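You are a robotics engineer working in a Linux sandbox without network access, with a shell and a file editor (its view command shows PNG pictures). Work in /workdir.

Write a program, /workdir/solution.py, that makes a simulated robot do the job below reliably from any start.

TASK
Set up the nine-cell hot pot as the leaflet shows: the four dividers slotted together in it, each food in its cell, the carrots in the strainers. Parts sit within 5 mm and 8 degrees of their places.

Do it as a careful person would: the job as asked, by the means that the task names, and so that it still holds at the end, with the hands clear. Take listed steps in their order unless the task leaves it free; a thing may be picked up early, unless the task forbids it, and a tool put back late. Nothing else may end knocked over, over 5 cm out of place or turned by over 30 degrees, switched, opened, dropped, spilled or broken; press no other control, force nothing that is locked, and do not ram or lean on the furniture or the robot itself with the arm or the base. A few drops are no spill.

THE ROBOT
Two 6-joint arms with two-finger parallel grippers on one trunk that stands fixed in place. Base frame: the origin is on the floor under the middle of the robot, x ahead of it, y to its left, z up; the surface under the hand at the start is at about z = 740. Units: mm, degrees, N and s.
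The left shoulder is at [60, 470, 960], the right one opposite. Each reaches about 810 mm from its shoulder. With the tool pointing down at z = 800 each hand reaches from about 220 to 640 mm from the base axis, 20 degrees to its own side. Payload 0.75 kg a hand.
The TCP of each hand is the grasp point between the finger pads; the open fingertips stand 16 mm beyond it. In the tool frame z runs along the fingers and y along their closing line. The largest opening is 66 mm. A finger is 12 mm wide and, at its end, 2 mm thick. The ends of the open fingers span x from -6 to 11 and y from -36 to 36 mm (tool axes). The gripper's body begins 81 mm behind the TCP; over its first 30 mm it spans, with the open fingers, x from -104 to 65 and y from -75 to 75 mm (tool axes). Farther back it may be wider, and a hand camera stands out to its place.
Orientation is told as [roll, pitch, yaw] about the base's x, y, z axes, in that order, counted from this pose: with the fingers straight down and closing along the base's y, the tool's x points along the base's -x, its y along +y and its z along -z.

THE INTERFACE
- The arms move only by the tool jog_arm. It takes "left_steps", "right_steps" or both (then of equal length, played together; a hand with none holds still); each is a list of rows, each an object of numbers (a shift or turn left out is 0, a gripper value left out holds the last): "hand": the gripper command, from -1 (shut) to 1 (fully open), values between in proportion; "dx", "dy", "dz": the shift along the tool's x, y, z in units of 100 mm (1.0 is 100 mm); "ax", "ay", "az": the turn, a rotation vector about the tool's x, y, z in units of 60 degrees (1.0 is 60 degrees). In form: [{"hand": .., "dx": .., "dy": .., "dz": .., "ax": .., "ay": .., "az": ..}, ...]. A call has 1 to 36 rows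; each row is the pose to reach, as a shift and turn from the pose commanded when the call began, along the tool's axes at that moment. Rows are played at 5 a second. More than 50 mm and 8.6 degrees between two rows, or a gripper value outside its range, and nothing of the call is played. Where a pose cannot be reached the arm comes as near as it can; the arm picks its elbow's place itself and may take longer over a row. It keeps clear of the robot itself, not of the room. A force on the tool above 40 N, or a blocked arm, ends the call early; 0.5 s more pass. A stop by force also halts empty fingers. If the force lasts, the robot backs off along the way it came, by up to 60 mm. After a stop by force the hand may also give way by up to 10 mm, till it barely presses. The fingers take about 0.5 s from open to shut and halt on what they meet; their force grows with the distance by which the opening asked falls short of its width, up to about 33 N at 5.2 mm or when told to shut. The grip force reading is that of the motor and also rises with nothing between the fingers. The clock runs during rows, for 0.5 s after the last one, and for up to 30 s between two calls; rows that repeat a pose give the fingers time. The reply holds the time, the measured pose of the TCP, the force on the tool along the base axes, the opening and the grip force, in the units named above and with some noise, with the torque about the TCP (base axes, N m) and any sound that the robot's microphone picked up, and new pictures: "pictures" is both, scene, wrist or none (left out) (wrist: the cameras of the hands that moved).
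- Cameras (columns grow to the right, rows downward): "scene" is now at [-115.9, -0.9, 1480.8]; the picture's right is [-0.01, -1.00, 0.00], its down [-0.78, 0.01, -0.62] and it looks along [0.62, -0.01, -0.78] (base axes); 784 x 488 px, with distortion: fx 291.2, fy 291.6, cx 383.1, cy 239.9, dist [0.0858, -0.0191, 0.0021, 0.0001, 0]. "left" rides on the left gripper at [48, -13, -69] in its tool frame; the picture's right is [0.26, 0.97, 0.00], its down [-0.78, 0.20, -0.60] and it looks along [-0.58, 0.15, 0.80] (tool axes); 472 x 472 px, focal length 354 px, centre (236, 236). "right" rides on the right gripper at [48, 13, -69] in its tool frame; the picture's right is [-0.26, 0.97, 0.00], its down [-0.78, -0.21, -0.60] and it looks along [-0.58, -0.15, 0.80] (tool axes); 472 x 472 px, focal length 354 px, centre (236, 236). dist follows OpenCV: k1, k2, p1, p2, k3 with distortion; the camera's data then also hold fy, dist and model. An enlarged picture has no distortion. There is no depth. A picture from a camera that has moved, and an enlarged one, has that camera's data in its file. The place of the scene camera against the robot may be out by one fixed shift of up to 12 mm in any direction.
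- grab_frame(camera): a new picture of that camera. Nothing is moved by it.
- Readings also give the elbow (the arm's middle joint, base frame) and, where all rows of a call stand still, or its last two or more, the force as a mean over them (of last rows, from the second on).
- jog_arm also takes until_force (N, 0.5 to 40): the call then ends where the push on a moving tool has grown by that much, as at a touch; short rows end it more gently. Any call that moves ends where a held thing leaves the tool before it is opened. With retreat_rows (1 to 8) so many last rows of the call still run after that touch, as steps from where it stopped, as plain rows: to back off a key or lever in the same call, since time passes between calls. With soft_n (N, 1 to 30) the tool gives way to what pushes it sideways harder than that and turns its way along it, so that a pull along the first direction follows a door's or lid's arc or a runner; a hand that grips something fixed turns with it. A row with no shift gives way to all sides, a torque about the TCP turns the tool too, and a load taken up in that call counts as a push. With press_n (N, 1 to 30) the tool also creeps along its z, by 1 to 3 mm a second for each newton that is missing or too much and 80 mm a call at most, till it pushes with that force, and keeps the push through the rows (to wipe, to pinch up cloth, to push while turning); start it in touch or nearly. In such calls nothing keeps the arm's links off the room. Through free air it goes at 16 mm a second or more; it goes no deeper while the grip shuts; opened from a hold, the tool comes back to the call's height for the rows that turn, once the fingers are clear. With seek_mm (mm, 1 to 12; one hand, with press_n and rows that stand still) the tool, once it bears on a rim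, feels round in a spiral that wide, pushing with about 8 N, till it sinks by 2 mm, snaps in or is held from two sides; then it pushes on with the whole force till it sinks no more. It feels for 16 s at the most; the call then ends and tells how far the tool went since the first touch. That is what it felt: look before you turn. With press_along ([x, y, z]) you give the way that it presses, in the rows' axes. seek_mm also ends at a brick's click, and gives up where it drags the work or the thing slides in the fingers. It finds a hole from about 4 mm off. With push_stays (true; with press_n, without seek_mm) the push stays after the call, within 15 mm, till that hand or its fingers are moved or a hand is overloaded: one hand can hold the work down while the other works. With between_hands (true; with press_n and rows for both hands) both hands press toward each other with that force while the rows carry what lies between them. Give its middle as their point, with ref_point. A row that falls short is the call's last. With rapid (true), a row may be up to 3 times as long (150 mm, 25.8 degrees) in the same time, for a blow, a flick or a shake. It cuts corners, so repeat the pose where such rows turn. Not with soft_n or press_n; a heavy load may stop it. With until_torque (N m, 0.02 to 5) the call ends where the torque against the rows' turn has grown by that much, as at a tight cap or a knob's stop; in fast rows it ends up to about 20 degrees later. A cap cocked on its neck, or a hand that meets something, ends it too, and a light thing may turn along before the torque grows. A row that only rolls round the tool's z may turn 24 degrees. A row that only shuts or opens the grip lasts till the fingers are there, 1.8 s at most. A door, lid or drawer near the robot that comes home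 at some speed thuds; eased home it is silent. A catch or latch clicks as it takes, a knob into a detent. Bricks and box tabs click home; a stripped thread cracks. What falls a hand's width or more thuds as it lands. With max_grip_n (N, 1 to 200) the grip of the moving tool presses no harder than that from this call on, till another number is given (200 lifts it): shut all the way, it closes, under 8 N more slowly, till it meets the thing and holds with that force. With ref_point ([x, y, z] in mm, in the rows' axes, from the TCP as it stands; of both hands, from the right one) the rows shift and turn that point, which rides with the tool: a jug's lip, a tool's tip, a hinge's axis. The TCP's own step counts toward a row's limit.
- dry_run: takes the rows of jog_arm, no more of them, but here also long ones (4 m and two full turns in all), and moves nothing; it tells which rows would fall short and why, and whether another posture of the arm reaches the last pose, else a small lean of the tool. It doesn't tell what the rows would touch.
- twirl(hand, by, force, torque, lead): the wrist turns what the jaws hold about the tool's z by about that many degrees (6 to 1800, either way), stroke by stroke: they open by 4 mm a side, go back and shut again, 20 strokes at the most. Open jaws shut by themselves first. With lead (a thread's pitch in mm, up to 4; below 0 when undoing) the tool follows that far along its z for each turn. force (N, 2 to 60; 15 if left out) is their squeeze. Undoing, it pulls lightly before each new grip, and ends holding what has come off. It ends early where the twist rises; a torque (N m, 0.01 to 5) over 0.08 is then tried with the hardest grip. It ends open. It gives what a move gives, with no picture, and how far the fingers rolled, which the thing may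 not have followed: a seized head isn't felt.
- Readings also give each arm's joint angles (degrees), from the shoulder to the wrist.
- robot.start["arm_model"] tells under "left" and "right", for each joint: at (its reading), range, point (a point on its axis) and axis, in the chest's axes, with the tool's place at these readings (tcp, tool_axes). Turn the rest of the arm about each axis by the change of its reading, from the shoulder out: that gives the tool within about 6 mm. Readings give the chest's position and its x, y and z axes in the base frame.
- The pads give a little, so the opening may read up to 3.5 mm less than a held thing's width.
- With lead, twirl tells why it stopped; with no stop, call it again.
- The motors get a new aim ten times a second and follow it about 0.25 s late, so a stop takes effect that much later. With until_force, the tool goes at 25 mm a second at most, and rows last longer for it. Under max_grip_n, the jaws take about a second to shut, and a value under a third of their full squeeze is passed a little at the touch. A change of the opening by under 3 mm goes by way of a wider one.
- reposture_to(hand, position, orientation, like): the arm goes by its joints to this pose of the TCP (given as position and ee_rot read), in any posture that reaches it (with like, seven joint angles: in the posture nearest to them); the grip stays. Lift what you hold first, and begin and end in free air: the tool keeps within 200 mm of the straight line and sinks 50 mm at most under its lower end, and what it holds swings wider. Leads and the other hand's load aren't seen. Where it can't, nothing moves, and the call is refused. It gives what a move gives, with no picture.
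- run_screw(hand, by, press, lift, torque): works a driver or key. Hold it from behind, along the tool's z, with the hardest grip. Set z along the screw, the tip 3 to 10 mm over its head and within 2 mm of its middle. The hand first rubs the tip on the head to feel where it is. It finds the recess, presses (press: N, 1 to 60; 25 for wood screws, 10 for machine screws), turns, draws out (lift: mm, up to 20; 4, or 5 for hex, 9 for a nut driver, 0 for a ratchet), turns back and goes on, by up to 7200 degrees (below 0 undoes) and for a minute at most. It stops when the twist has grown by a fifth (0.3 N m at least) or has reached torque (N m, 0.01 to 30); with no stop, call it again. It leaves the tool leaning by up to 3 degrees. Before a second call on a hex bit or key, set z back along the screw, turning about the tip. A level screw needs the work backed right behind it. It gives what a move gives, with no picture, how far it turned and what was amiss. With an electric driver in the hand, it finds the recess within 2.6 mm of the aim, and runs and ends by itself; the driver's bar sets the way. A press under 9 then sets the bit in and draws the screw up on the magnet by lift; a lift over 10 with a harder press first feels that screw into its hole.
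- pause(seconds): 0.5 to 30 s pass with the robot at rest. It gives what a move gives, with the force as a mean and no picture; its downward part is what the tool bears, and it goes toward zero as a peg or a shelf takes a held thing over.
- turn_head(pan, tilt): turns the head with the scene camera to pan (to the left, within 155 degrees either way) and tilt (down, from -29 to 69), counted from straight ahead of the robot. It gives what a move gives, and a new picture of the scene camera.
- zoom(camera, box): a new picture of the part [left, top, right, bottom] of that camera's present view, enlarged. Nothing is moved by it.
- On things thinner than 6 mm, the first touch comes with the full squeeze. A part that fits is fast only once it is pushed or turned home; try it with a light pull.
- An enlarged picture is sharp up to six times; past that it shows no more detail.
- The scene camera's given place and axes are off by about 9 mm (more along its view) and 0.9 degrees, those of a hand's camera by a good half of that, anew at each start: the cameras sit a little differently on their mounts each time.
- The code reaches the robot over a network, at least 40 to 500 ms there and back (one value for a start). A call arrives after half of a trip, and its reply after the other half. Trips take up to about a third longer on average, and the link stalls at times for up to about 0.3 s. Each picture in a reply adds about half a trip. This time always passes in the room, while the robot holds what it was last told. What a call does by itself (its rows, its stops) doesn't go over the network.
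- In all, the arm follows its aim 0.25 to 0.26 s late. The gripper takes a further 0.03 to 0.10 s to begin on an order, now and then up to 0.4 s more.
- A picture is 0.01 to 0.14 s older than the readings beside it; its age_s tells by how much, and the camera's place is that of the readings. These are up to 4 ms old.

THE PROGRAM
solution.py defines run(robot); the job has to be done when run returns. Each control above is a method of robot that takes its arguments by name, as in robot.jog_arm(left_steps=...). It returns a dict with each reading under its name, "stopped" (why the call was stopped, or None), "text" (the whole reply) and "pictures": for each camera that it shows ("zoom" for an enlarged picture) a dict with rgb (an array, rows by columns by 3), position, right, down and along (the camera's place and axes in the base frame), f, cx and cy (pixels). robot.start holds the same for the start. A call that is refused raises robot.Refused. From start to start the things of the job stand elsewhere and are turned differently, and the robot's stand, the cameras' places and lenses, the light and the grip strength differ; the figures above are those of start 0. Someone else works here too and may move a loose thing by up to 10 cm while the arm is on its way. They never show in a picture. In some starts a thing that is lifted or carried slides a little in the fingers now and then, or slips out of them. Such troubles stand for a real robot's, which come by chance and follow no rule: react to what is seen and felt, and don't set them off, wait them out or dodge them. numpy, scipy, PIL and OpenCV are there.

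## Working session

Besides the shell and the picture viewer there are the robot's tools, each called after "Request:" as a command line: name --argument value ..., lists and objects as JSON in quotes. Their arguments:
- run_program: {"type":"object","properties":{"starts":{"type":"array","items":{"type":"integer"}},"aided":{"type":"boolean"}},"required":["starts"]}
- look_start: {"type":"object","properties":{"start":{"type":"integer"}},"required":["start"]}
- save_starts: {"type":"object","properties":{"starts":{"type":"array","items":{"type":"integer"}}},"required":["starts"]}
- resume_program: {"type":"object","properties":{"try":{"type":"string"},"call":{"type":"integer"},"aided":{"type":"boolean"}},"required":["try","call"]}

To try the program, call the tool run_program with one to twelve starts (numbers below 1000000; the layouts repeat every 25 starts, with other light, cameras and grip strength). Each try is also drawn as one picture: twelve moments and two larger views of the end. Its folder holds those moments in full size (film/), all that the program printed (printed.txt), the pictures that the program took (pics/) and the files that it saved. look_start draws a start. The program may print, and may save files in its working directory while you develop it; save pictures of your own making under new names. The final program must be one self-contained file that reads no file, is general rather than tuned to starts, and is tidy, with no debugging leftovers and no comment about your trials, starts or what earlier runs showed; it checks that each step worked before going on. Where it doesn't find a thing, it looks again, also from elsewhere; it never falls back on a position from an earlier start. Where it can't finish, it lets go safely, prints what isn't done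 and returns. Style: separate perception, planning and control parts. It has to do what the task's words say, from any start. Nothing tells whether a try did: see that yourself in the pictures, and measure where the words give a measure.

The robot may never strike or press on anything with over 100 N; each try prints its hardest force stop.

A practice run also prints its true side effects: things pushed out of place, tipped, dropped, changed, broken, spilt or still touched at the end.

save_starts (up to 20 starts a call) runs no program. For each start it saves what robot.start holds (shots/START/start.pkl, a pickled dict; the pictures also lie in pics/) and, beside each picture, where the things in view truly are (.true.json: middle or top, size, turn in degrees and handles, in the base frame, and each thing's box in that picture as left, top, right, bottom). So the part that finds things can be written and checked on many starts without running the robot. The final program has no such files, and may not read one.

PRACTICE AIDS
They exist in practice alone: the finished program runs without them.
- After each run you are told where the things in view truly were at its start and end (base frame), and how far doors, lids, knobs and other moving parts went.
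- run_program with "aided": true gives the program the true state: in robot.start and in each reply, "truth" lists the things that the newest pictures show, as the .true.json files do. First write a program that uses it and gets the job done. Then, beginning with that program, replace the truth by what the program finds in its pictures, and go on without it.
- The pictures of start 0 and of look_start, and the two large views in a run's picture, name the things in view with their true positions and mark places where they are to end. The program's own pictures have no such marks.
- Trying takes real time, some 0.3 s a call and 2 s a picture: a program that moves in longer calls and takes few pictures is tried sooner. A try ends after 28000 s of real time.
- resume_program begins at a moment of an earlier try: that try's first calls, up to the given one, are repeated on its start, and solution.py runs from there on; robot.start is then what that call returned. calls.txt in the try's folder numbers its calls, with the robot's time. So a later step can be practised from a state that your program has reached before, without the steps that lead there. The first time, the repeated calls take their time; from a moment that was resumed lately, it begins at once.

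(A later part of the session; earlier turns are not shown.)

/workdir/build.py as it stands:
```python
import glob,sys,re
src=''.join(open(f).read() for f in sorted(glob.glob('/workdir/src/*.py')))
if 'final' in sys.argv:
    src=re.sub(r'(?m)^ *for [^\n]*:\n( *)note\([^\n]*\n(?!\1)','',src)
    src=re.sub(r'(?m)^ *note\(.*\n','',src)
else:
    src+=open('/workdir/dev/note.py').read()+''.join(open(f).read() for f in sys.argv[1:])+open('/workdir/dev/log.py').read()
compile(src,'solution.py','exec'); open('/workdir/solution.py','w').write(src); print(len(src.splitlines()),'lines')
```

```bash
cd /workdir && python build.py && cd dev && export OMP_NUM_THREADS=1 OPENBLAS_NUM_THREADS=1 && cat tplan.py lib.py judge.py x_drop.py log.py note.py && (time python tplan.py 0 1 2 2>&1 | tail -30)
```

```text
2386 lines
from hv import *
LAY=pickle.load(open('lay.pkl','rb'))
class R: start=pickle.load(open('../shots/0/start.pkl','rb'))
def mkworld(s):
    J=Job(R); W=J.world; sc=tscene(LAY[s]); 
    for k,p in sc:
        if k=='pot': W.pot.pose=p
        else: next(t for t in W.parts if t.kind==k and t.pose is None).pose=p@flat_pose(0,0,0,np.pi/2*(k in FOOD_SIZES))
    d=[p for k,p in sc if k in DIVIDERS]; W.rack.pose=flat_pose(*np.mean(d,0)[:2,3],740,yaw_of(d[0]))
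    f=np.array([p[:3,3] for k,p in sc if k in FOOD_SIZES]); c=f.mean(0); z=(f-c)@[1,1j,0]; W.tray.pose=flat_pose(*c[:2],740,np.angle(-np.sum(z**4))/4)
    return J
if __name__=='__main__':
  for s in map(int,sys.argv[1:]):
    J=mkworld(s); W=J.world; home=W.pot.pose
    g,h=plan_slide(W,J.arms,WORKPLACE); note('START',s,'slide',home,g,*[x.tool for x in h]); W.move(W.pot,g)
    for seat in SEATS:
        for _ in range(3):
            if seat.occupant(W): break
            m=plan_move(W,J.arms,seat)
            if m is None: note('NONE',seat.name); break
            note(seat.name,m.arm.side,m.cost,'from',m.thing.pose@m.grasp.tool,'to',m.goal@m.grasp.tool,'drop',release_height(m.goal@m.grasp.tool,m.grasp.width,W.standing([m.thing]))); m.thing.pose=m.goal
    g,h=plan_slide(W,J.arms,home); note('back',g)
import glob,sys,time
sys.path.insert(0,'/workdir/dev')
for _f in sorted(glob.glob('/workdir/src/*.py')): exec(compile(open(_f).read(),_f,'exec'))
exec(open('/workdir/dev/note.py').read()); DEV['echo']=True
from dl import *
def rd(p,s): r=p['rd']; return pose(r[s+'_position'],Rotation.from_euler('xyz',r[s+'_ee_rot'],degrees=True).as_matrix()@TOOL_DOWN)
def draw(view,shape,place,im=None,S=1,boxes=(),gamma=.8):
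    if im is None:
        im=(255*(view.rgb/255)**gamma).astype('u1'); im[(view.blocked>0)]//=2
        im=cv2.resize(im,None,fx=S,fy=S,interpolation=cv2.INTER_CUBIC)
    pr=Probe(view,shape,place,spread_of(.01,.01),boxes)
    if len(pr.ends)==0: return im
    m,s,t=pr.match(place[None],0)
    for e,k in zip(view.project(carry(place,pr.ends)),s[0]/pr.weight):
        a=((e[0]*.8+e[1]*.2+.5)*S-.5)*16; b=((e[0]*.2+e[1]*.8+.5)*S-.5)*16
        cv2.line(im,tuple(a.astype(int)),tuple(b.astype(int)),(255,255,0) if k>.3 else (255,0,0),1,cv2.LINE_AA,4)
    return im
def tw(t): return np.r_[t[:3],t[3:]/DEG]
def P6(p): return np.r_[p[:3,3],Rotation.from_matrix(p[:3,:3]).as_euler('xyz',degrees=True)]
"""judge.py 'GLOB': worst offsets in the pot's frame, from the truth in an aided run's last pictures"""
import pickle,sys,glob,numpy as np
SE={'slotted divider':[(38,0,771,90),(-38,0,771,90),(0,38,771,0),(0,-38,771,0)],'strainer':[(0,78.5,794,90),(0,-78.5,794,-90)],'tofu cube':[(76,0,761,0),(-76,0,761,0)],
'corn round':[(76,76,756.4,None),(-76,-76,756.4,None)],'soup base block':[(0,0,757,0)],'carrot round':[(0,76,760,None),(0,-76,760,None)],'shiitake mushroom':[(76,-76,756,None),(-76,76,756,None)]}
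PER={'slotted divider':180,'strainer':360}
for d in sorted(glob.glob('../runs/'+sys.argv[1])):
    try: L=pickle.load(open(d+'/log.pkl','rb'))
    except Exception as e: print(d,e); continue
    T=None
    for n,kw,r in L[::-1]:
        t=r.get('truth') or []
        if any(x['name']=='square pot' for x in t) and (T is None or len(t)>len(T)): T=t
        if n=='jog_arm' and T: break
    pot=next(x for x in T if x['name']=='square pot'); a=np.radians(pot['yaw']+90); R=np.array([[np.cos(a),np.sin(a)],[-np.sin(a),np.cos(a)]])
    out=[]
    for name,seats in SE.items():
        for x,y,z,yaw in seats:
            c=[(np.linalg.norm(np.r_[R@(np.array(t['centre'][:2])-pot['centre'][:2])-(x,y),t['centre'][2]-z]),t) for t in T if t['name']==name]
            if not c: out.append((999,0,name)); continue
            e,t=min(c,key=lambda q:q[0]); p=PER.get(name,90)
            ang=0 if yaw is None else abs((t['yaw']-np.degrees(a)-yaw+p/2)%p-p/2)
            tilt=t['tilt'] if name in('strainer','shiitake mushroom') else min(t['tilt'],180-t['tilt']) if name!='tofu cube' else abs((t['tilt']+45)%90-45)
            out.append((e,max(ang,tilt),name))
    w=max(out); v=max(out,key=lambda o:o[1])
    print(d[8:],'OK  ' if w[0]<=5 and v[1]<=8 else 'FAIL','%.1f %s; %.1f deg %s'%(w[0],w[2],v[1],v[2]),len(L),'calls',[ (t['name'],t['tilt']) for t in T if t['tilt']>8 and t['name']!='slotted divider'])


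class Dropper:
    """lets chosen carries slip: DEV['drop']=rows after the grip"""
    def __init__(s,r): s._r=r; s.start=r.start; s.Refused=r.Refused; s.left=None
    def __getattr__(s,n): return getattr(s._r,n)
    def jog_arm(s,**kw):
        keys=[k for k in kw if k.endswith('_steps')]
        if 'max_grip_n' in kw and len(keys)==1 and DEV.get('drop') is not None:
            s.left,s.key=DEV.pop('drop'),keys[0]; r=s._r.jog_arm(**kw); s.w=r[s.key[:-5]+'gripper_width']; return r
        if s.left is not None and s.key in kw:
            rows=kw[s.key]
            if rows[0].get('hand',-1)>-1: s.left=None
            elif s.left<len(rows):
                k=s.left; s.left=None; rows=(rows+rows[-1:]*4); h=min(1,2*(s.w+5)/66-1)
                kw[s.key]=(rows[:k]+[dict(r,hand=h) for r in rows[k:k+3]]+[dict(rows[k+2],hand=h)]*2)[:36]
                r=dict(s._r.jog_arm(**kw)); r['stopped']='dev slip %d'%k; return r
            else: s.left-=len(rows)
        return s._r.jog_arm(**kw)


import pickle, time, traceback
np.set_printoptions(precision=2, suppress=True, linewidth=170)
class Log:
    def __init__(s,robot):
        s._r=robot; s.start=robot.start; s.Refused=robot.Refused; s.log=[('start',{},s.strip(robot.start))]
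    def strip(s,r):
        r=dict(r); r['pictures']={k:{a:(b if a!='rgb' else cv2.imencode('.png',b)[1]) for a,b in v.items()} for k,v in r.get('pictures',{}).items()}; return r
    def __getattr__(s,n):
        def f(**kw):
            r=getattr(s._r,n)(**kw); s.log.append((n,kw,s.strip(r))); DEV['n']=len(s.log)-1
            if r.get('truth'): DEV['truth']=r['truth']
            return r
        return f
    def save(s): pickle.dump(s.log,open('log.pkl','wb'))
_run=run
def run(robot):
    robot=Log(robot)
    try: _run(robot)
    except Exception: print(traceback.format_exc())
    finally: robot.save(); open('notes.txt','w').write('\n'.join(DEV['notes']))


import time
DEV=dict(t0=time.time(),n=0,notes=[],echo=False)
def _fmt(a):
    f=lambda v:'['+' '.join('%.1f'%x for x in v)+']'
    if isinstance(a,Fit): return 'Fit(q%.2f s%.0f n%.1f w%.2f)'%(a.quality,a.support,np.linalg.norm(a.state),a.weakest)
    if isinstance(a,World): return ''.join('\n      %s %s'%(t.kind,_fmt(t.pose))+(' inpot '+_fmt(inverse(a.pot.pose)@t.pose) if a.pot.covers(t.position,120) else '') for t in a.standing())
    if isinstance(a,np.ndarray):
        if a.shape==(4,4): return f(np.r_[a[:3,3],Rotation.from_matrix(a[:3,:3]@(TOOL_DOWN if a[2,2]<0 else np.eye(3))).as_euler('xyz',degrees=True)])
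        if a.shape==(6,): return f(np.r_[a[:3],a[3:]/DEG])
        return f(a.ravel())
    if isinstance(a,(float,np.floating)): return '%.2f'%a
    return str(a)
def note(*a):
    s='%d %.0f/%.0f '%(DEV['n'],time.process_time(),time.time()-DEV['t0'])+' '.join(map(_fmt,a)); DEV['notes'].append(s)
    if DEV['echo']: print(s)
0 20/20 the strainer at cell (+0, +1) right 4.67 from [328.2 -265.9 833.6 0.0 -20.0 -63.0] to [328.0 100.1 837.6 0.0 -20.0 90.0] drop 0.00
0 21/21 the strainer at cell (+0, -1) right 6.76 from [669.2 -224.9 833.6 0.0 -25.0 -4.0] to [328.0 -109.5 837.6 0.0 -25.0 -0.0] drop 0.00
0 22/22 the tofu at cell (+1, +0) right 6.09 from [562.8 -263.9 775.5 0.0 0.0 3.0] to [406.8 -5.0 776.0 0.0 0.0 0.0] drop 1.57
0 23/23 the tofu at cell (-1, +0) right 5.42 from [494.8 -190.2 775.5 0.0 0.0 -5.0] to [254.8 -5.0 776.0 0.0 0.0 0.0] drop 1.57
0 24/24 the corn at cell (+1, +1) right 35.18 from [419.8 -187.8 767.2 0.0 -20.0 34.0] to [403.0 70.0 767.7 0.0 -20.0 45.0] drop 30.30
0 25/25 the corn at cell (-1, -1) right 23.77 from [488.0 -330.1 767.0 0.0 0.0 44.0] to [254.0 -79.0 767.5 0.0 0.0 45.0] drop 20.41
0 26/26 the soup at cell (+0, +0) right 19.79 from [491.8 -261.1 767.5 0.0 0.0 -3.0] to [330.8 -5.0 768.0 0.0 0.0 0.0] drop 16.09
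0 28/27 the carrot at cell (+0, +1) right 33.33 from [562.7 -194.3 767.3 0.0 -15.0 46.0] to [327.7 70.7 771.8 0.0 -15.0 45.0] drop 31.66
0 29/29 the carrot at cell (+0, -1) right 30.99 from [415.3 -326.2 767.0 0.0 0.0 83.0] to [328.0 -78.2 771.5 0.0 0.0 90.0] drop 30.50
0 30/30 the mushroom at cell (-1, +1) right 28.94 from [420.3 -256.4 764.5 0.0 0.0 36.0] to [254.0 73.0 765.0 0.0 0.0 45.0] drop 25.09
0 31/31 the mushroom at cell (+1, -1) right 33.29 from [558.3 -336.1 764.7 0.0 -5.0 -40.0] to [405.2 -82.2 765.2 0.0 -5.0 -45.0] drop 24.64
0 31/31 back [573.0 27.0 740.0 0.0 0.0 5.0]
0 31/31 START 2 slide [534.0 21.0 740.0 0.0 0.0 0.0] [328.0 -5.0 740.0 0.0 0.0 0.0] [-71.2 115.5 60.0 0.0 0.0 0.0] [-71.2 -115.5 60.0 0.0 0.0 0.0]
0 32/32 the lower divider at cell (+0.5, +0) left 0.14 from [489.5 283.8 802.0 0.0 0.0 -26.0] to [366.0 -7.8 796.0 0.0 0.0 -90.0] drop 0.00
0 33/32 the lower divider at cell (-0.5, +0) left 0.08 from [519.5 347.8 802.0 0.0 0.0 -26.0] to [290.0 -7.8 796.0 0.0 0.0 -90.0] drop 0.00
0 33/33 the upper divider at cell (+0, -0.5) left 0.83 from [474.0 253.0 802.2 -0.0 -5.0 -26.0] to [330.2 -43.0 796.2 0.0 -5.0 0.0] drop 0.00
0 34/34 the upper divider at cell (+0, +0.5) left 0.34 from [504.5 315.8 802.0 0.0 0.0 -26.0] to [330.8 33.0 796.0 0.0 0.0 0.0] drop 0.00
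0 36/36 the strainer at cell (+0, +1) right 13.29 from [700.3 -344.9 833.6 0.0 -25.0 -6.0] to [543.3 -83.0 833.6 0.0 -25.0 84.0] drop 0.00
0 37/37 the strainer at cell (+0, +1) right 3.88 from [543.9 -83.0 833.6 0.0 -20.0 -6.0] to [328.0 100.1 837.6 0.0 -20.0 90.0] drop 0.00
0 38/38 the strainer at cell (+0, -1) right 12.33 from [689.6 -226.0 830.3 0.0 35.0 167.0] to [322.3 -109.5 834.3 0.0 35.0 180.0] drop 0.00
0 38/38 the tofu at cell (+1, +0) right 6.16 from [533.8 -179.1 775.5 0.0 0.0 -2.0] to [406.8 -5.0 776.0 0.0 0.0 0.0] drop 1.57
0 40/39 the tofu at cell (-1, +0) right 7.67 from [603.7 -249.8 775.7 0.0 -5.0 6.0] to [253.7 -5.0 776.2 0.0 -5.0 0.0] drop 4.30
0 41/40 the corn at cell (+1, +1) right 35.17 from [458.8 -179.9 767.2 0.0 -20.0 37.0] to [403.0 70.0 767.7 0.0 -20.0 45.0] drop 30.30
0 42/42 the corn at cell (-1, -1) right 23.79 from [531.9 -319.0 767.0 0.0 0.0 47.0] to [254.0 -79.0 767.5 0.0 0.0 45.0] drop 20.41
0 43/43 the soup at cell (+0, +0) right 19.76 from [533.8 -250.0 767.5 0.0 0.0 0.0] to [330.8 -5.0 768.0 0.0 0.0 0.0] drop 16.09
0 44/44 the carrot at cell (+0, +1) right 33.35 from [601.7 -179.3 767.3 0.0 -15.0 49.0] to [327.7 70.7 771.8 0.0 -15.0 45.0] drop 31.66
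0 45/45 the carrot at cell (+0, -1) right 31.04 from [459.2 -318.2 767.0 0.0 0.0 86.0] to [328.0 -78.2 771.5 0.0 0.0 90.0] drop 30.50
0 47/47 the mushroom at cell (-1, +1) right 28.94 from [462.2 -248.2 764.5 0.0 0.0 39.0] to [254.0 73.0 765.0 0.0 0.0 45.0] drop 25.09
0 48/48 the mushroom at cell (+1, -1) right 32.49 from [602.7 -318.8 764.5 0.0 0.0 53.0] to [406.0 -79.0 765.0 0.0 0.0 45.0] drop 25.09
0 48/48 back [534.0 21.0 740.0 0.0 0.0 0.0]
real	0m48.237s
user	0m47.833s
sys	0m0.068s
```

```bash
cd /workdir && python build.py final && grep -n "note(" solution.py | head; cp solution.py final_v2.py
```

```text
2328 lines
```

Request:
run_program --starts '[59,60,61,62,63,64,65,66,67,68,69,70]'

```text
start 59: the program ran to its end; ended at 777 s after 344 calls; force stops 0; side effects: none; picture: runs/031_start59/film.png
truly, at the start (base frame, mm): square pot middle [542.0, 32.0, 772.0], turned -92.0 degrees; slotted divider middle [567.0, 352.0, 777.0], turned -19.0 degrees; slotted divider middle [545.0, 286.0, 777.0], turned -19.0 degrees; slotted divider middle [556.0, 319.0, 777.0], turned -19.0 degrees; slotted divider middle [533.0, 253.0, 777.0], turned -19.0 degrees; strainer middle [700.0, -202.0, 790.0], turned -80.0 degrees; strainer middle [720.0, -289.0, 790.0], turned -92.0 degrees; corn round middle [460.0, -168.0, 756.0], turned -99.0 degrees; corn round middle [529.0, -310.0, 756.0], turned -89.0 degrees; tofu cube middle [531.0, -168.0, 761.0], turned -93.0 degrees; tofu cube middle [601.0, -240.0, 761.0], turned -85.0 degrees; shiitake mushroom middle [459.0, -239.0, 756.0], turned -97.0 degrees; shiitake mushroom middle [600.0, -311.0, 756.0], turned -83.0 degrees; carrot round middle [458.0, -310.0, 756.0], turned -95.0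 degrees; carrot round middle [602.0, -169.0, 756.0], turned -87.0 degrees; soup base block middle [530.0, -239.0, 757.0], turned -91.0 degrees
truly, at the end (base frame, mm): square pot middle [538.0, 32.0, 772.0], turned -92.0 degrees; slotted divider middle [500.0, 35.0, 771.0], turned -92.0 degrees; slotted divider middle [575.0, 30.0, 771.0], turned -92.0 degrees; slotted divider middle [536.0, -5.0, 771.0], turned -3.0 degrees; slotted divider middle [540.0, 71.0, 771.0], turned -4.0 degrees; strainer middle [536.0, -45.0, 794.0], turned -92.0 degrees; strainer middle [541.0, 111.0, 794.0], turned 87.0 degrees; corn round middle [617.0, 104.0, 756.0], turned -100.0 degrees; corn round middle [459.0, -40.0, 756.0], turned -91.0 degrees; tofu cube middle [462.0, 36.0, 761.0], turned -92.0 degrees; tofu cube middle [614.0, 31.0, 761.0], turned -92.0 degrees; shiitake mushroom middle [465.0, 113.0, 756.0], turned -92.0 degrees; shiitake mushroom middle [611.0, -45.0, 756.0], turned -92.0 degrees; carrot round middle [535.0, -43.0, 760.0], turned -90.0 degrees; carrot round middle [541.0, 109.0, 760.0], turned -88.0 degrees; soup base block middle [538.0, 33.0, 757.0], turned -92.0 degrees
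Looking again, as the carrot is not where it was.
The hot pot is set up.

start 60: the program ran to its end; ended at 852 s after 366 calls; force stops 0; side effects: none; picture: runs/031_start60/film.png
truly, at the start (base frame, mm): square pot middle [568.0, 25.0, 772.0], turned -86.0 degrees; slotted divider middle [540.0, 353.0, 777.0], turned 26.0 degrees; slotted divider middle [571.0, 290.0, 777.0], turned 26.0 degrees; slotted divider middle [556.0, 322.0, 777.0], turned 26.0 degrees; slotted divider middle [586.0, 259.0, 777.0], turned 26.0 degrees; strainer middle [701.0, -208.0, 790.0], turned -84.0 degrees; strainer middle [720.0, -315.0, 790.0], turned -93.0 degrees; corn round middle [380.0, -182.0, 756.0], turned -99.0 degrees; corn round middle [449.0, -325.0, 756.0], turned -89.0 degrees; tofu cube middle [451.0, -183.0, 761.0], turned -93.0 degrees; tofu cube middle [521.0, -256.0, 761.0], turned -85.0 degrees; shiitake mushroom middle [379.0, -253.0, 756.0], turned -97.0 degrees; shiitake mushroom middle [520.0, -327.0, 756.0], turned -83.0 degrees; carrot round middle [378.0, -324.0, 756.0], turned -95.0 degrees; carrot round middle [522.0, -185.0, 756.0], turned -87.0 degrees; soup base block middle [450.0, -254.0, 757.0], turned -91.0 degrees
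truly, at the end (base frame, mm): square pot middle [564.0, 25.0, 772.0], turned -86.0 degrees; slotted divider middle [603.0, 28.0, 771.0], turned -86.0 degrees; slotted divider middle [526.0, 22.0, 771.0], turned -86.0 degrees; slotted divider middle [566.0, -13.0, 771.0], turned 5.0 degrees; slotted divider middle [563.0, 62.0, 771.0], turned 4.0 degrees; strainer middle [569.0, -53.0, 794.0], turned -86.0 degrees; strainer middle [560.0, 103.0, 794.0], turned 94.0 degrees; corn round middle [495.0, -55.0, 756.0], turned -95.0 degrees; corn round middle [635.0, 104.0, 756.0], turned -85.0 degrees; tofu cube middle [489.0, 21.0, 761.0], turned -86.0 degrees; tofu cube middle [640.0, 30.0, 761.0], turned -86.0 degrees; shiitake mushroom middle [484.0, 95.0, 756.0], turned -86.0 degrees; shiitake mushroom middle [645.0, -46.0, 756.0], turned -86.0 degrees; carrot round middle [570.0, -51.0, 760.0], turned -92.0 degrees; carrot round middle [560.0, 98.0, 760.0], turned -68.0 degrees; soup base block middle [565.0, 24.0, 757.0], turned -86.0 degrees
Looking again, as the fingers do not get around the strainer.
The hot pot is set up.

start 61: the program ran to its end; ended at 793 s after 347 calls; force stops 0; side effects: none; picture: runs/031_start61/film.png
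truly, at the start (base frame, mm): square pot middle [581.0, 26.0, 772.0], turned -94.0 degrees; slotted divider middle [511.0, 350.0, 777.0], turned 30.0 degrees; slotted divider middle [547.0, 290.0, 777.0], turned 30.0 degrees; slotted divider middle [529.0, 320.0, 777.0], turned 30.0 degrees; slotted divider middle [564.0, 259.0, 777.0], turned 30.0 degrees; strainer middle [699.0, -211.0, 790.0], turned -100.0 degrees; strainer middle [689.0, -337.0, 790.0], turned -98.0 degrees; corn round middle [433.0, -184.0, 756.0], turned -97.0 degrees; corn round middle [506.0, -325.0, 756.0], turned -87.0 degrees; tofu cube middle [504.0, -183.0, 761.0], turned -91.0 degrees; tofu cube middle [576.0, -253.0, 761.0], turned -83.0 degrees; shiitake mushroom middle [434.0, -255.0, 756.0], turned -95.0 degrees; shiitake mushroom middle [577.0, -324.0, 756.0], turned -81.0 degrees; carrot round middle [435.0, -326.0, 756.0], turned -93.0 degrees; carrot round middle [575.0, -182.0, 756.0], turned -85.0 degrees; soup base block middle [505.0, -254.0, 757.0], turned -89.0 degrees
truly, at the end (base frame, mm): square pot middle [577.0, 26.0, 772.0], turned -95.0 degrees; slotted divider middle [614.0, 24.0, 771.0], turned -95.0 degrees; slotted divider middle [538.0, 29.0, 771.0], turned -95.0 degrees; slotted divider middle [573.0, -11.0, 771.0], turned -4.0 degrees; slotted divider middle [580.0, 63.0, 771.0], turned -4.0 degrees; strainer middle [571.0, -53.0, 794.0], turned -94.0 degrees; strainer middle [583.0, 104.0, 794.0], turned 85.0 degrees; corn round middle [658.0, 96.0, 756.0], turned -102.0 degrees; corn round middle [495.0, -44.0, 756.0], turned -92.0 degrees; tofu cube middle [500.0, 32.0, 761.0], turned -94.0 degrees; tofu cube middle [651.0, 21.0, 761.0],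 turned -94.0 degrees; shiitake mushroom middle [507.0, 107.0, 756.0], turned -94.0 degrees; shiitake mushroom middle [647.0, -55.0, 756.0], turned -95.0 degrees; carrot round middle [570.0, -50.0, 760.0], turned -99.0 degrees; carrot round middle [583.0, 101.0, 760.0], turned -75.0 degrees; soup base block middle [576.0, 26.0, 757.0], turned -95.0 degrees
Looking again, as the corn does not stand where it was left.
The hot pot is set up.

start 62: the program ran to its end; ended at 1671 s after 666 calls; force stops 0; side effects: none; picture: runs/031_start62/film.png
truly, at the start (base frame, mm): square pot middle [536.0, 17.0, 772.0], turned -88.0 degrees; slotted divider middle [575.0, 333.0, 777.0], turned 3.0 degrees; slotted divider middle [579.0, 263.0, 777.0], turned 3.0 degrees; slotted divider middle [577.0, 298.0, 777.0], turned 3.0 degrees; slotted divider middle [581.0, 228.0, 777.0], turned 3.0 degrees; strainer middle [713.0, -210.0, 790.0], turned -101.0 degrees; strainer middle [732.0, -298.0, 790.0], turned -95.0 degrees; corn round middle [437.0, -196.0, 756.0], turned -94.0 degrees; corn round middle [518.0, -332.0, 756.0], turned -84.0 degrees; tofu cube middle [507.0, -191.0, 761.0], turned -88.0 degrees; tofu cube middle [583.0, -257.0, 761.0], turned -80.0 degrees; shiitake mushroom middle [442.0, -267.0, 756.0], turned -92.0 degrees; shiitake mushroom middle [589.0, -327.0, 756.0], turned -78.0 degrees; carrot round middle [447.0, -338.0, 756.0], turned -90.0 degrees; carrot round middle [578.0, -186.0, 756.0], turned -82.0 degrees; soup base block middle [513.0, -262.0, 757.0], turned -86.0 degrees
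truly, at the end (base frame, mm): square pot middle [309.0, 0.0, 772.0], turned -90.0 degrees; slotted divider middle [346.0, -1.0, 771.0], turned -90.0 degrees; slotted divider middle [270.0, 0.0, 771.0], turned -90.0 degrees; slotted divider middle [309.0, -39.0, 771.0], turned -2.0 degrees; slotted divider middle [308.0, 37.0, 771.0], turned 0.0 degrees; strainer middle [309.0, -79.0, 794.0], turned -89.0 degrees; strainer middle [310.0, 80.0, 794.0], turned 89.0 degrees; corn round middle [387.0, 76.0, 756.0], turned -98.0 degrees; corn round middle [233.0, -76.0, 756.0], turned -88.0 degrees; tofu cube middle [385.0, 0.0, 761.0], turned -90.0 degrees; tofu cube middle [233.0, -2.0, 761.0], turned -90.0 degrees; shiitake mushroom middle [225.0, -239.0, 752.0], turned -28.0 degrees; shiitake mushroom middle [289.0, -316.0, 752.0], turned -106.0 degrees; carrot round middle [309.0, -76.0, 760.0], turned -95.0 degrees; carrot round middle [307.0, 75.0, 760.0], turned -85.0 degrees; soup base block middle [309.0, -1.0, 757.0], turned -90.0 degrees
Looking again, as the move was stopped: stopped in row 10 (left hand): the held thing left the tool; the commanded pose is now the measured one.
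Looking again, as the pot is not where it was.
Looking again, as the pot is not where it was.
Looking again, as the pot is not where it was.
Looking again, as the move was stopped: stopped in row 9 (right hand): the held thing left the tool; the commanded pose is now the measured one.
Looking again, as the pot is not where it was.
Looking again, as the pot is not where it was.
Looking again, as the pot is not where it was.
Looking again, as the pot is not where it was.
Looking again, as the move was stopped: stopped in row 22 (right hand): the held thing left the tool; the commanded pose is now the measured one.
Looking again, as the pot is not where it was.
Looking again, as the pot is not where it was.
Looking again, as the pot is not where it was.
Looking again, as the pot is not where it was.
Looking again, as the pot is not where it was.
Looking again, as the pot is not where it was.
Looking again, as the pot is not where it was.
Looking again, as the pot is not where it was.
Looking again, as the pot is not where it was.
Looking again, as the pot is not where it was.
Looking again, as the pot is not where it was.
Looking again, as the pot is not where it was.
Looking again, as the pot is not to be seen.
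Looking again, as the pot is not to be seen.
Looking again, as the pot is not to be seen.
Not done: the corn at cell (+1, +1); the corn at cell (-1, -1); the carrot at cell (+0, +1); the carrot at cell (+0, -1); the mushroom at cell (-1, +1); the mushroom at cell (+1, -1); putting the pot back.

start 63: the program ran to its end; ended at 746 s after 343 calls; force stops 0; side effects: none; picture: runs/031_start63/film.png
truly, at the start (base frame, mm): square pot middle [542.0, 22.0, 772.0], turned -89.0 degrees; slotted divider middle [493.0, 347.0, 777.0], turned 20.0 degrees; slotted divider middle [517.0, 281.0, 777.0], turned 20.0 degrees; slotted divider middle [505.0, 314.0, 777.0], turned 20.0 degrees; slotted divider middle [529.0, 248.0, 777.0], turned 20.0 degrees; strainer middle [729.0, -174.0, 790.0], turned -87.0 degrees; strainer middle [687.0, -320.0, 790.0], turned -73.0 degrees; corn round middle [416.0, -191.0, 756.0], turned -96.0 degrees; corn round middle [492.0, -330.0, 756.0], turned -86.0 degrees; tofu cube middle [487.0, -189.0, 761.0], turned -90.0 degrees; tofu cube middle [560.0, -257.0, 761.0], turned -82.0 degrees; shiitake mushroom middle [418.0, -262.0, 756.0], turned -94.0 degrees; shiitake mushroom middle [563.0, -328.0, 756.0], turned -80.0 degrees; carrot round middle [421.0, -333.0, 756.0], turned -92.0 degrees; carrot round middle [558.0, -186.0, 756.0], turned -84.0 degrees; soup base block middle [489.0, -260.0, 757.0], turned -88.0 degrees
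truly, at the end (base frame, mm): square pot middle [537.0, 21.0, 772.0], turned -89.0 degrees; slotted divider middle [574.0, 22.0, 771.0], turned -89.0 degrees; slotted divider middle [499.0, 21.0, 771.0], turned -89.0 degrees; slotted divider middle [537.0, -16.0, 771.0], turned 1.0 degrees; slotted divider middle [535.0, 60.0, 771.0], turned 0.0 degrees; strainer middle [541.0, -56.0, 794.0], turned -89.0 degrees; strainer middle [535.0, 99.0, 794.0], turned 91.0 degrees; corn round middle [611.0, 97.0, 756.0], turned -97.0 degrees; corn round middle [461.0, -56.0, 756.0], turned -87.0 degrees; tofu cube middle [614.0, 22.0, 761.0], turned -89.0 degrees; tofu cube middle [461.0, 20.0, 761.0], turned -89.0 degrees; shiitake mushroom middle [459.0, 95.0, 756.0], turned -89.0 degrees; shiitake mushroom middle [613.0, -55.0, 756.0], turned -89.0 degrees; carrot round middle [537.0, -54.0, 760.0], turned -93.0 degrees; carrot round middle [535.0, 98.0, 760.0], turned -85.0 degrees; soup base block middle [537.0, 20.0, 757.0], turned -89.0 degrees
Looking again, as the move was stopped: stopped in row 10 (right hand): the held thing left the tool; the commanded pose is now the measured one.
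The hot pot is set up.

start 64: the program ran to its end; ended at 205 s after 102 calls; force stops 0; side effects: gp divider0 is still touched; picture: runs/031_start64/film.png
truly, at the start (base frame, mm): square pot middle [540.0, 18.0, 772.0], turned -89.0 degrees; slotted divider middle [530.0, 327.0, 777.0], turned 12.0 degrees; slotted divider middle [544.0, 259.0, 777.0], turned 12.0 degrees; slotted divider middle [537.0, 293.0, 777.0], turned 12.0 degrees; slotted divider middle [552.0, 225.0, 777.0], turned 12.0 degrees; strainer middle [713.0, -192.0, 790.0], turned -101.0 degrees; strainer middle [711.0, -299.0, 790.0], turned -76.0 degrees; corn round middle [448.0, -182.0, 756.0], turned -98.0 degrees; corn round middle [518.0, -324.0, 756.0], turned -88.0 degrees; tofu cube middle [519.0, -182.0, 761.0], turned -92.0 degrees; tofu cube middle [590.0, -254.0, 761.0], turned -84.0 degrees; shiitake mushroom middle [448.0, -253.0, 756.0], turned -96.0 degrees; shiitake mushroom middle [589.0, -325.0, 756.0], turned -82.0 degrees; carrot round middle [447.0, -324.0, 756.0], turned -94.0 degrees; carrot round middle [590.0, -183.0, 756.0], turned -86.0 degrees; soup base block middle [519.0, -253.0, 757.0], turned -90.0 degrees
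truly, at the end (base frame, mm): square pot middle [339.0, -13.0, 772.0], turned -90.0 degrees; slotted divider middle [378.0, -12.0, 805.0], turned -90.0 degrees; slotted divider middle [544.0, 259.0, 777.0], turned 12.0 degrees; slotted divider middle [537.0, 293.0, 777.0], turned 12.0 degrees; slotted divider middle [552.0, 225.0, 777.0], turned 12.0 degrees; strainer middle [713.0, -192.0, 790.0], turned -101.0 degrees; strainer middle [711.0, -299.0, 790.0], turned -76.0 degrees; corn round middle [448.0, -182.0, 756.0], turned -98.0 degrees; corn round middle [518.0, -324.0, 756.0], turned -88.0 degrees; tofu cube middle [519.0, -182.0, 761.0], turned -92.0 degrees; tofu cube middle [590.0, -254.0, 761.0], turned -84.0 degrees; shiitake mushroom middle [448.0, -253.0, 756.0], turned -96.0 degrees; shiitake mushroom middle [589.0, -325.0, 756.0], turned -82.0 degrees; carrot round middle [447.0, -324.0, 756.0], turned -94.0 degrees; carrot round middle [590.0, -183.0, 756.0], turned -86.0 degrees; soup base block middle [519.0, -253.0, 757.0], turned -90.0 degrees
an; nothing moved.
Looking again, as jog_arm was refused: row 1 steps farther than a row can; nothing moved.
Looking again, as jog_arm was refused: row 1 steps farther than a row can; nothing moved.
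Looking again, as jog_arm was refused: row 1 steps farther than a row can; nothing moved.
Looking again, as jog_arm was refused: row 1 steps farther than a row can; nothing moved.
Looking again, as jog_arm was refused: row 1 steps farther than a row can; nothing moved.
Looking again, as jog_arm was refused: row 1 steps farther than a row can; nothing moved.
Looking again, as jog_arm was refused: row 1 steps farther than a row can; nothing moved.
Looking again, as jog_arm was refused: row 1 steps farther than a row can; nothing moved.
Looking again, as jog_arm was refused: row 1 steps farther than a row can; nothing moved.
Looking again, as jog_arm was refused: row 1 steps farther than a row can; nothing moved.
Looking again, as jog_arm was refused: row 1 steps farther than a row can; nothing moved.
Looking again, as jog_arm was refused: row 1 steps farther than a row can; nothing moved.
Looking again, as jog_arm was refused: row 1 steps farther than a row can; nothing moved.
Looking again, as jog_arm was refused: row 1 steps farther than a row can; nothing moved.
Looking again, as jog_arm was refused: row 1 steps farther than a row can; nothing moved.
Looking again, as jog_arm was refused: row 1 steps farther than a row can; nothing moved.
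Looking again, as jog_arm was refused: row 1 steps farther than a row can; nothing moved.
Looking again, as jog_arm was refused: row 1 steps farther than a row can; nothing moved.
Looking again, as jog_arm was refused: row 1 steps farther than a row can; nothing moved.
Looking again, as jog_arm was refused: row 1 steps farther than a row can; nothing moved.
Looking again, as jog_arm was refused: row 1 steps farther than a row can; nothing moved.
Looking again, as jog_arm was refused: row 1 steps farther than a row can; nothing moved.
Not done: the lower divider at cell (+0.5, +0); the lower divider at cell (-0.5, +0); the upper divider at cell (+0, -0.5); the upper divider at cell (+0, +0.5); the strainer at cell (+0, +1); the strainer at cell (+0, -1); the tofu at cell (+1, +0); the tofu at cell (-1, +0); the corn at cell (+1, +1); the corn at cell (-1, -1); the soup at cell (+0, +0); the carrot at cell (+0, +1); the carrot at cell (+0, -1); the mushroom at cell (-1, +1); the mushroom at cell (+1, -1); putting the pot back.

start 65: the program ran to its end; ended at 1417 s after 632 calls; force stops 0; side effects: none; picture: runs/031_start65/film.png
truly, at the start (base frame, mm): square pot middle [520.0, 23.0, 772.0], turned -91.0 degrees; slotted divider middle [576.0, 338.0, 777.0], turned -30.0 degrees; slotted divider middle [541.0, 277.0, 777.0], turned -30.0 degrees; slotted divider middle [558.0, 308.0, 777.0], turned -30.0 degrees; slotted divider middle [524.0, 247.0, 777.0], turned -30.0 degrees; strainer middle [752.0, -208.0, 790.0], turned -65.0 degrees; strainer middle [701.0, -325.0, 790.0], turned -71.0 degrees; corn round middle [434.0, -203.0, 756.0], turned -98.0 degrees; corn round middle [505.0, -345.0, 756.0], turned -88.0 degrees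; tofu cube middle [505.0, -203.0, 761.0], turned -92.0 degrees; tofu cube middle [576.0, -274.0, 761.0], turned -84.0 degrees; shiitake mushroom middle [434.0, -274.0, 756.0], turned -96.0 degrees; shiitake mushroom middle [576.0, -345.0, 756.0], turned -82.0 degrees; carrot round middle [434.0, -345.0, 756.0], turned -94.0 degrees; carrot round middle [576.0, -203.0, 756.0], turned -86.0 degrees; soup base block middle [505.0, -274.0, 757.0], turned -90.0 degrees
truly, at the end (base frame, mm): square pot middle [308.0, -7.0, 772.0], turned -90.0 degrees; slotted divider middle [271.0, -6.0, 771.0], turned -90.0 degrees; slotted divider middle [346.0, -9.0, 771.0], turned -90.0 degrees; slotted divider middle [308.0, 31.0, 771.0], turned -1.0 degrees; slotted divider middle [308.0, -46.0, 771.0], turned -3.0 degrees; strainer middle [307.0, -86.0, 794.0], turned -90.0 degrees; strainer middle [308.0, 70.0, 794.0], turned 90.0 degrees; corn round middle [383.0, 68.0, 756.0], turned -100.0 degrees; corn round middle [232.0, -83.0, 756.0], turned -88.0 degrees; tofu cube middle [384.0, -8.0, 761.0], turned -90.0 degrees; tofu cube middle [231.0, -8.0, 761.0], turned -90.0 degrees; shiitake mushroom middle [238.0, -9.0, 790.0], turned -93.0 degrees; shiitake mushroom middle [289.0, -322.0, 752.0], turned -105.0 degrees; carrot round middle [307.0, -83.0, 760.0], turned -95.0 degrees; carrot round middle [309.0, 71.0, 760.0], turned -72.0 degrees; soup base block middle [308.0, -9.0, 757.0], turned -90.0 degrees
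Looking again, as the pot is not where it was.
Looking again, as the pot is not where it was.
Looking again, as the pot is not where it was.
Looking again, as the move was stopped: stopped in row 10 (right hand): the held thing left the tool; the commanded pose is now the measured one.
Looking again, as the pot is not where it was.
Looking again, as the pot is not where it was.
Looking again, as the pot is not where it was.
Looking again, as the pot is not where it was.
Looking again, as the pot is not where it was.
Looking again, as the pot is not where it was.
Looking again, as the pot is not where it was.
Looking again, as the pot is not where it was.
Looking again, as the pot is not where it was.
Looking again, as the move was stopped: stopped in row 9 (right hand): the held thing left the tool; the commanded pose is now the measured one.
Looking again, as the pot is not where it was.
Looking again, as the pot is not where it was.
Looking again, as the pot is not where it was.
Looking again, as the pot is not where it was.
Looking again, as the pot is not where it was.
Looking again, as the pot is not where it was.
Looking again, as the pot is not where it was.
Looking again, as the pot is not where it was.
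Looking again, as the pot is not to be seen.
Looking again, as the pot is not to be seen.
Looking again, as the pot is not to be seen.
Not done: the tofu at cell (-1, +0); the corn at cell (+1, +1); the corn at cell (-1, -1); the carrot at cell (+0, +1); the carrot at cell (+0, -1); the mushroom at cell (-1, +1); the mushroom at cell (+1, -1); putting the pot back.

start 66: the program ran to its end; ended at 1308 s after 525 calls; force stops 0; side effects: none; picture: runs/031_start66/film.png
truly, at the start (base frame, mm): square pot middle [584.0, 19.0, 772.0], turned -93.0 degrees; slotted divider middle [513.0, 340.0, 777.0], turned 12.0 degrees; slotted divider middle [527.0, 271.0, 777.0], turned 12.0 degrees; slotted divider middle [520.0, 306.0, 777.0], turned 12.0 degrees; slotted divider middle [534.0, 237.0, 777.0], turned 12.0 degrees; strainer middle [713.0, -194.0, 790.0], turned -104.0 degrees; strainer middle [685.0, -350.0, 790.0], turned -89.0 degrees; corn round middle [461.0, -183.0, 756.0], turned -100.0 degrees; corn round middle [528.0, -327.0, 756.0], turned -90.0 degrees; tofu cube middle [532.0, -185.0, 761.0], turned -94.0 degrees; tofu cube middle [601.0, -258.0, 761.0], turned -86.0 degrees; shiitake mushroom middle [459.0, -254.0, 756.0], turned -98.0 degrees; shiitake mushroom middle [599.0, -329.0, 756.0], turned -84.0 degrees; carrot round middle [457.0, -325.0, 756.0], turned -96.0 degrees; carrot round middle [603.0, -188.0, 756.0], turned -88.0 degrees; soup base block middle [530.0, -256.0, 757.0], turned -92.0 degrees
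truly, at the end (base frame, mm): square pot middle [581.0, 18.0, 772.0], turned -92.0 degrees; slotted divider middle [618.0, 16.0, 771.0], turned -92.0 degrees; slotted divider middle [543.0, 20.0, 771.0], turned -93.0 degrees; slotted divider middle [579.0, -20.0, 771.0], turned -3.0 degrees; slotted divider middle [583.0, 56.0, 771.0], turned -4.0 degrees; strainer middle [578.0, -60.0, 794.0], turned -92.0 degrees; strainer middle [583.0, 96.0, 794.0], turned 88.0 degrees; corn round middle [660.0, 90.0, 756.0], turned -101.0 degrees; corn round middle [503.0, -54.0, 756.0], turned -90.0 degrees; tofu cube middle [657.0, 15.0, 761.0], turned -92.0 degrees; tofu cube middle [644.0, -60.0, 761.0], turned -92.0 degrees; shiitake mushroom middle [509.0, 97.0, 756.0], turned -92.0 degrees; shiitake mushroom middle [655.0, -60.0, 790.0], turned -92.0 degrees; carrot round middle [579.0, -57.0, 760.0], turned -101.0 degrees; carrot round middle [585.0, 97.0, 760.0], turned -67.0 degrees; soup base block middle [582.0, 17.0, 757.0], turned -92.0 degrees
Looking again, as the move was stopped: stopped in row 9 (right hand): the held thing left the tool; the commanded pose is now the measured one.
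Looking again, as the tofu is not where it was.
Looking again, as the move was stopped: stopped in row 22 (right hand): the held thing left the tool; the commanded pose is now the measured one.
Looking again, as the mushroom does not go down.
Looking again, as the mushroom does not go down.
Looking again, as the mushroom does not go down.
Looking again, as the mushroom does not stand where it was left.
Looking again, as the mushroom is not where it was.
Looking again, as the mushroom is not where it was.
Looking again, as the mushroom is not where it was.
Looking again, as the mushroom is not where it was.
Looking again, as the mushroom is not where it was.
Looking again, as the mushroom is not where it was.
Not done: the tofu at cell (-1, +0); the mushroom at cell (+1, -1).

start 67: the program ran to its end; ended at 809 s after 352 calls; force stops 0; side effects: none; picture: runs/031_start67/film.png
truly, at the start (base frame, mm): square pot middle [564.0, 22.0, 772.0], turned -89.0 degrees; slotted divider middle [548.0, 319.0, 777.0], turned -8.0 degrees; slotted divider middle [538.0, 250.0, 777.0], turned -8.0 degrees; slotted divider middle [543.0, 284.0, 777.0], turned -8.0 degrees; slotted divider middle [533.0, 215.0, 777.0], turned -8.0 degrees; strainer middle [699.0, -207.0, 790.0], turned -89.0 degrees; strainer middle [711.0, -339.0, 790.0], turned -105.0 degrees; corn round middle [455.0, -187.0, 756.0], turned -104.0 degrees; corn round middle [510.0, -335.0, 756.0], turned -94.0 degrees; tofu cube middle [525.0, -194.0, 761.0], turned -98.0 degrees; tofu cube middle [588.0, -273.0, 761.0], turned -90.0 degrees; shiitake mushroom middle [447.0, -257.0, 756.0], turned -102.0 degrees; shiitake mushroom middle [580.0, -343.0, 756.0], turned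 -88.0 degrees; carrot round middle [439.0, -328.0, 756.0], turned -100.0 degrees; carrot round middle [596.0, -202.0, 756.0], turned -92.0 degrees; soup base block middle [517.0, -265.0, 757.0], turned -96.0 degrees
truly, at the end (base frame, mm): square pot middle [559.0, 23.0, 772.0], turned -89.0 degrees; slotted divider middle [597.0, 22.0, 771.0], turned -89.0 degrees; slotted divider middle [521.0, 23.0, 771.0], turned -89.0 degrees; slotted divider middle [559.0, -16.0, 771.0], turned -1.0 degrees; slotted divider middle [558.0, 60.0, 771.0], turned 1.0 degrees; strainer middle [560.0, -54.0, 794.0], turned -89.0 degrees; strainer middle [558.0, 101.0, 794.0], turned 91.0 degrees; corn round middle [635.0, 101.0, 756.0], turned -99.0 degrees; corn round middle [484.0, -53.0, 756.0], turned -87.0 degrees; tofu cube middle [483.0, 24.0, 761.0], turned -89.0 degrees; tofu cube middle [636.0, 25.0, 761.0], turned -89.0 degrees; shiitake mushroom middle [482.0, 97.0, 756.0], turned 1.0 degrees; shiitake mushroom middle [635.0, -50.0, 756.0], turned -89.0 degrees; carrot round middle [560.0, -53.0, 760.0], turned -94.0 degrees; carrot round middle [558.0, 98.0, 760.0], turned -85.0 degrees; soup base block middle [559.0, 22.0, 757.0], turned -89.0 degrees
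The hot pot is set up.

start 68: the program ran to its end; ended at 856 s after 354 calls; force stops 0; side effects: none; picture: runs/031_start68/film.png
truly, at the start (base frame, mm): square pot middle [539.0, 15.0, 772.0], turned -89.0 degrees; slotted divider middle [476.0, 348.0, 777.0], turned 2.0 degrees; slotted divider middle [478.0, 278.0, 777.0], turned 2.0 degrees; slotted divider middle [477.0, 313.0, 777.0], turned 2.0 degrees; slotted divider middle [479.0, 243.0, 777.0], turned 2.0 degrees; strainer middle [748.0, -214.0, 790.0], turned -75.0 degrees; strainer middle [687.0, -330.0, 790.0], turned -84.0 degrees; corn round middle [459.0, -191.0, 756.0], turned -100.0 degrees; corn round middle [526.0, -335.0, 756.0], turned -90.0 degrees; tofu cube middle [530.0, -193.0, 761.0], turned -94.0 degrees; tofu cube middle [599.0, -267.0, 761.0], turned -86.0 degrees; shiitake mushroom middle [457.0, -262.0, 756.0], turned -98.0 degrees; shiitake mushroom middle [597.0, -337.0, 756.0], turned -84.0 degrees; carrot round middle [455.0, -333.0, 756.0], turned -96.0 degrees; carrot round middle [601.0, -196.0, 756.0], turned -88.0 degrees; soup base block middle [528.0, -264.0, 757.0], turned -92.0 degrees
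truly, at the end (base frame, mm): square pot middle [535.0, 13.0, 772.0], turned -89.0 degrees; slotted divider middle [572.0, 13.0, 771.0], turned -89.0 degrees; slotted divider middle [497.0, 12.0, 771.0], turned -89.0 degrees; slotted divider middle [535.0, -26.0, 771.0], turned 1.0 degrees; slotted divider middle [534.0, 51.0, 771.0], turned 1.0 degrees; strainer middle [536.0, -66.0, 794.0], turned -89.0 degrees; strainer middle [535.0, 91.0, 794.0], turned 91.0 degrees; corn round middle [610.0, 90.0, 756.0], turned -97.0 degrees; corn round middle [460.0, -64.0, 756.0], turned -87.0 degrees; tofu cube middle [611.0, 15.0, 761.0], turned -89.0 degrees; tofu cube middle [457.0, 12.0, 761.0], turned -89.0 degrees; shiitake mushroom middle [459.0, 87.0, 756.0], turned -89.0 degrees; shiitake mushroom middle [612.0, -63.0, 756.0], turned -89.0 degrees; carrot round middle [536.0, -65.0, 760.0], turned -94.0 degrees; carrot round middle [535.0, 88.0, 760.0], turned -85.0 degrees; soup base block middle [534.0, 12.0, 757.0], turned -89.0 degrees
The hot pot is set up.

start 69: the program ran to its end; ended at 809 s after 339 calls; force stops 0; side effects: none; picture: runs/031_start69/film.png
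truly, at the start (base frame, mm): square pot middle [546.0, 20.0, 772.0], turned -89.0 degrees; slotted divider middle [573.0, 363.0, 777.0], turned -7.0 degrees; slotted divider middle [564.0, 293.0, 777.0], turned -7.0 degrees; slotted divider middle [568.0, 328.0, 777.0], turned -7.0 degrees; slotted divider middle [560.0, 258.0, 777.0], turned -7.0 degrees; strainer middle [734.0, -205.0, 790.0], turned -106.0 degrees; strainer middle [719.0, -334.0, 790.0], turned -126.0 degrees; corn round middle [451.0, -186.0, 756.0], turned -102.0 degrees; corn round middle [513.0, -332.0, 756.0], turned -92.0 degrees; tofu cube middle [522.0, -191.0, 761.0], turned -96.0 degrees; tofu cube middle [588.0, -266.0, 761.0], turned -88.0 degrees; shiitake mushroom middle [447.0, -257.0, 756.0], turned -100.0 degrees; shiitake mushroom middle [584.0, -337.0, 756.0], turned -86.0 degrees; carrot round middle [442.0, -328.0, 756.0], turned -98.0 degrees; carrot round middle [593.0, -195.0, 756.0], turned -90.0 degrees; soup base block middle [517.0, -262.0, 757.0], turned -94.0 degrees
truly, at the end (base frame, mm): square pot middle [541.0, 20.0, 772.0], turned -90.0 degrees; slotted divider middle [578.0, 21.0, 771.0], turned -90.0 degrees; slotted divider middle [503.0, 20.0, 771.0], turned -90.0 degrees; slotted divider middle [541.0, -18.0, 771.0], turned -1.0 degrees; slotted divider middle [540.0, 59.0, 771.0], turned 0.0 degrees; strainer middle [544.0, -57.0, 794.0], turned -89.0 degrees; strainer middle [542.0, 98.0, 794.0], turned 91.0 degrees; corn round middle [617.0, 97.0, 756.0], turned -98.0 degrees; corn round middle [465.0, -56.0, 756.0], turned -88.0 degrees; tofu cube middle [617.0, 21.0, 761.0], turned -90.0 degrees; tofu cube middle [466.0, 20.0, 761.0],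 turned -89.0 degrees; shiitake mushroom middle [465.0, 95.0, 756.0], turned -89.0 degrees; shiitake mushroom middle [618.0, -56.0, 756.0], turned -90.0 degrees; carrot round middle [542.0, -55.0, 760.0], turned -94.0 degrees; carrot round middle [540.0, 96.0, 760.0], turned -85.0 degrees; soup base block middle [541.0, 18.0, 757.0], turned -90.0 degrees
The hot pot is set up.

start 70: the program ran to its end; ended at 793 s after 343 calls; force stops 0; side effects: none; picture: runs/031_start70/film.png
truly, at the start (base frame, mm): square pot middle [525.0, 21.0, 772.0], turned -92.0 degrees; slotted divider middle [577.0, 329.0, 777.0], turned -16.0 degrees; slotted divider middle [557.0, 262.0, 777.0], turned -16.0 degrees; slotted divider middle [567.0, 296.0, 777.0], turned -16.0 degrees; slotted divider middle [548.0, 228.0, 777.0], turned -16.0 degrees; strainer middle [717.0, -214.0, 790.0], turned -76.0 degrees; strainer middle [692.0, -319.0, 790.0], turned -95.0 degrees; corn round middle [415.0, -194.0, 756.0], turned -94.0 degrees; corn round middle [496.0, -330.0, 756.0], turned -84.0 degrees; tofu cube middle [486.0, -188.0, 761.0], turned -88.0 degrees; tofu cube middle [562.0, -254.0, 761.0], turned -80.0 degrees; shiitake mushroom middle [420.0, -264.0, 756.0], turned -92.0 degrees; shiitake mushroom middle [567.0, -325.0, 756.0], turned -78.0 degrees; carrot round middle [425.0, -335.0, 756.0], turned -90.0 degrees; carrot round middle [556.0, -183.0, 756.0], turned -82.0 degrees; soup base block middle [491.0, -259.0, 757.0], turned -86.0 degrees
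truly, at the end (base frame, mm): square pot middle [520.0, 20.0, 772.0], turned -93.0 degrees; slotted divider middle [557.0, 18.0, 771.0], turned -93.0 degrees; slotted divider middle [482.0, 21.0, 771.0], turned -93.0 degrees; slotted divider middle [517.0, -19.0, 771.0], turned -3.0 degrees; slotted divider middle [521.0, 57.0, 771.0], turned -3.0 degrees; strainer middle [517.0, -57.0, 794.0], turned -93.0 degrees; strainer middle [523.0, 99.0, 794.0], turned 87.0 degrees; corn round middle [600.0, 92.0, 756.0], turned -101.0 degrees; corn round middle [441.0, -52.0, 756.0], turned -91.0 degrees; tofu cube middle [445.0, 24.0, 761.0], turned -93.0 degrees; tofu cube middle [595.0, 16.0, 761.0], turned -93.0 degrees; shiitake mushroom middle [447.0, 98.0, 756.0], turned -92.0 degrees; shiitake mushroom middle [593.0, -60.0, 756.0], turned -92.0 degrees; carrot round middle [517.0, -55.0, 760.0], turned -98.0 degrees; carrot round middle [524.0, 97.0, 760.0], turned -89.0 degrees; soup base block middle [520.0, 20.0, 757.0], turned -93.0 degrees
The hot pot is set up.
```

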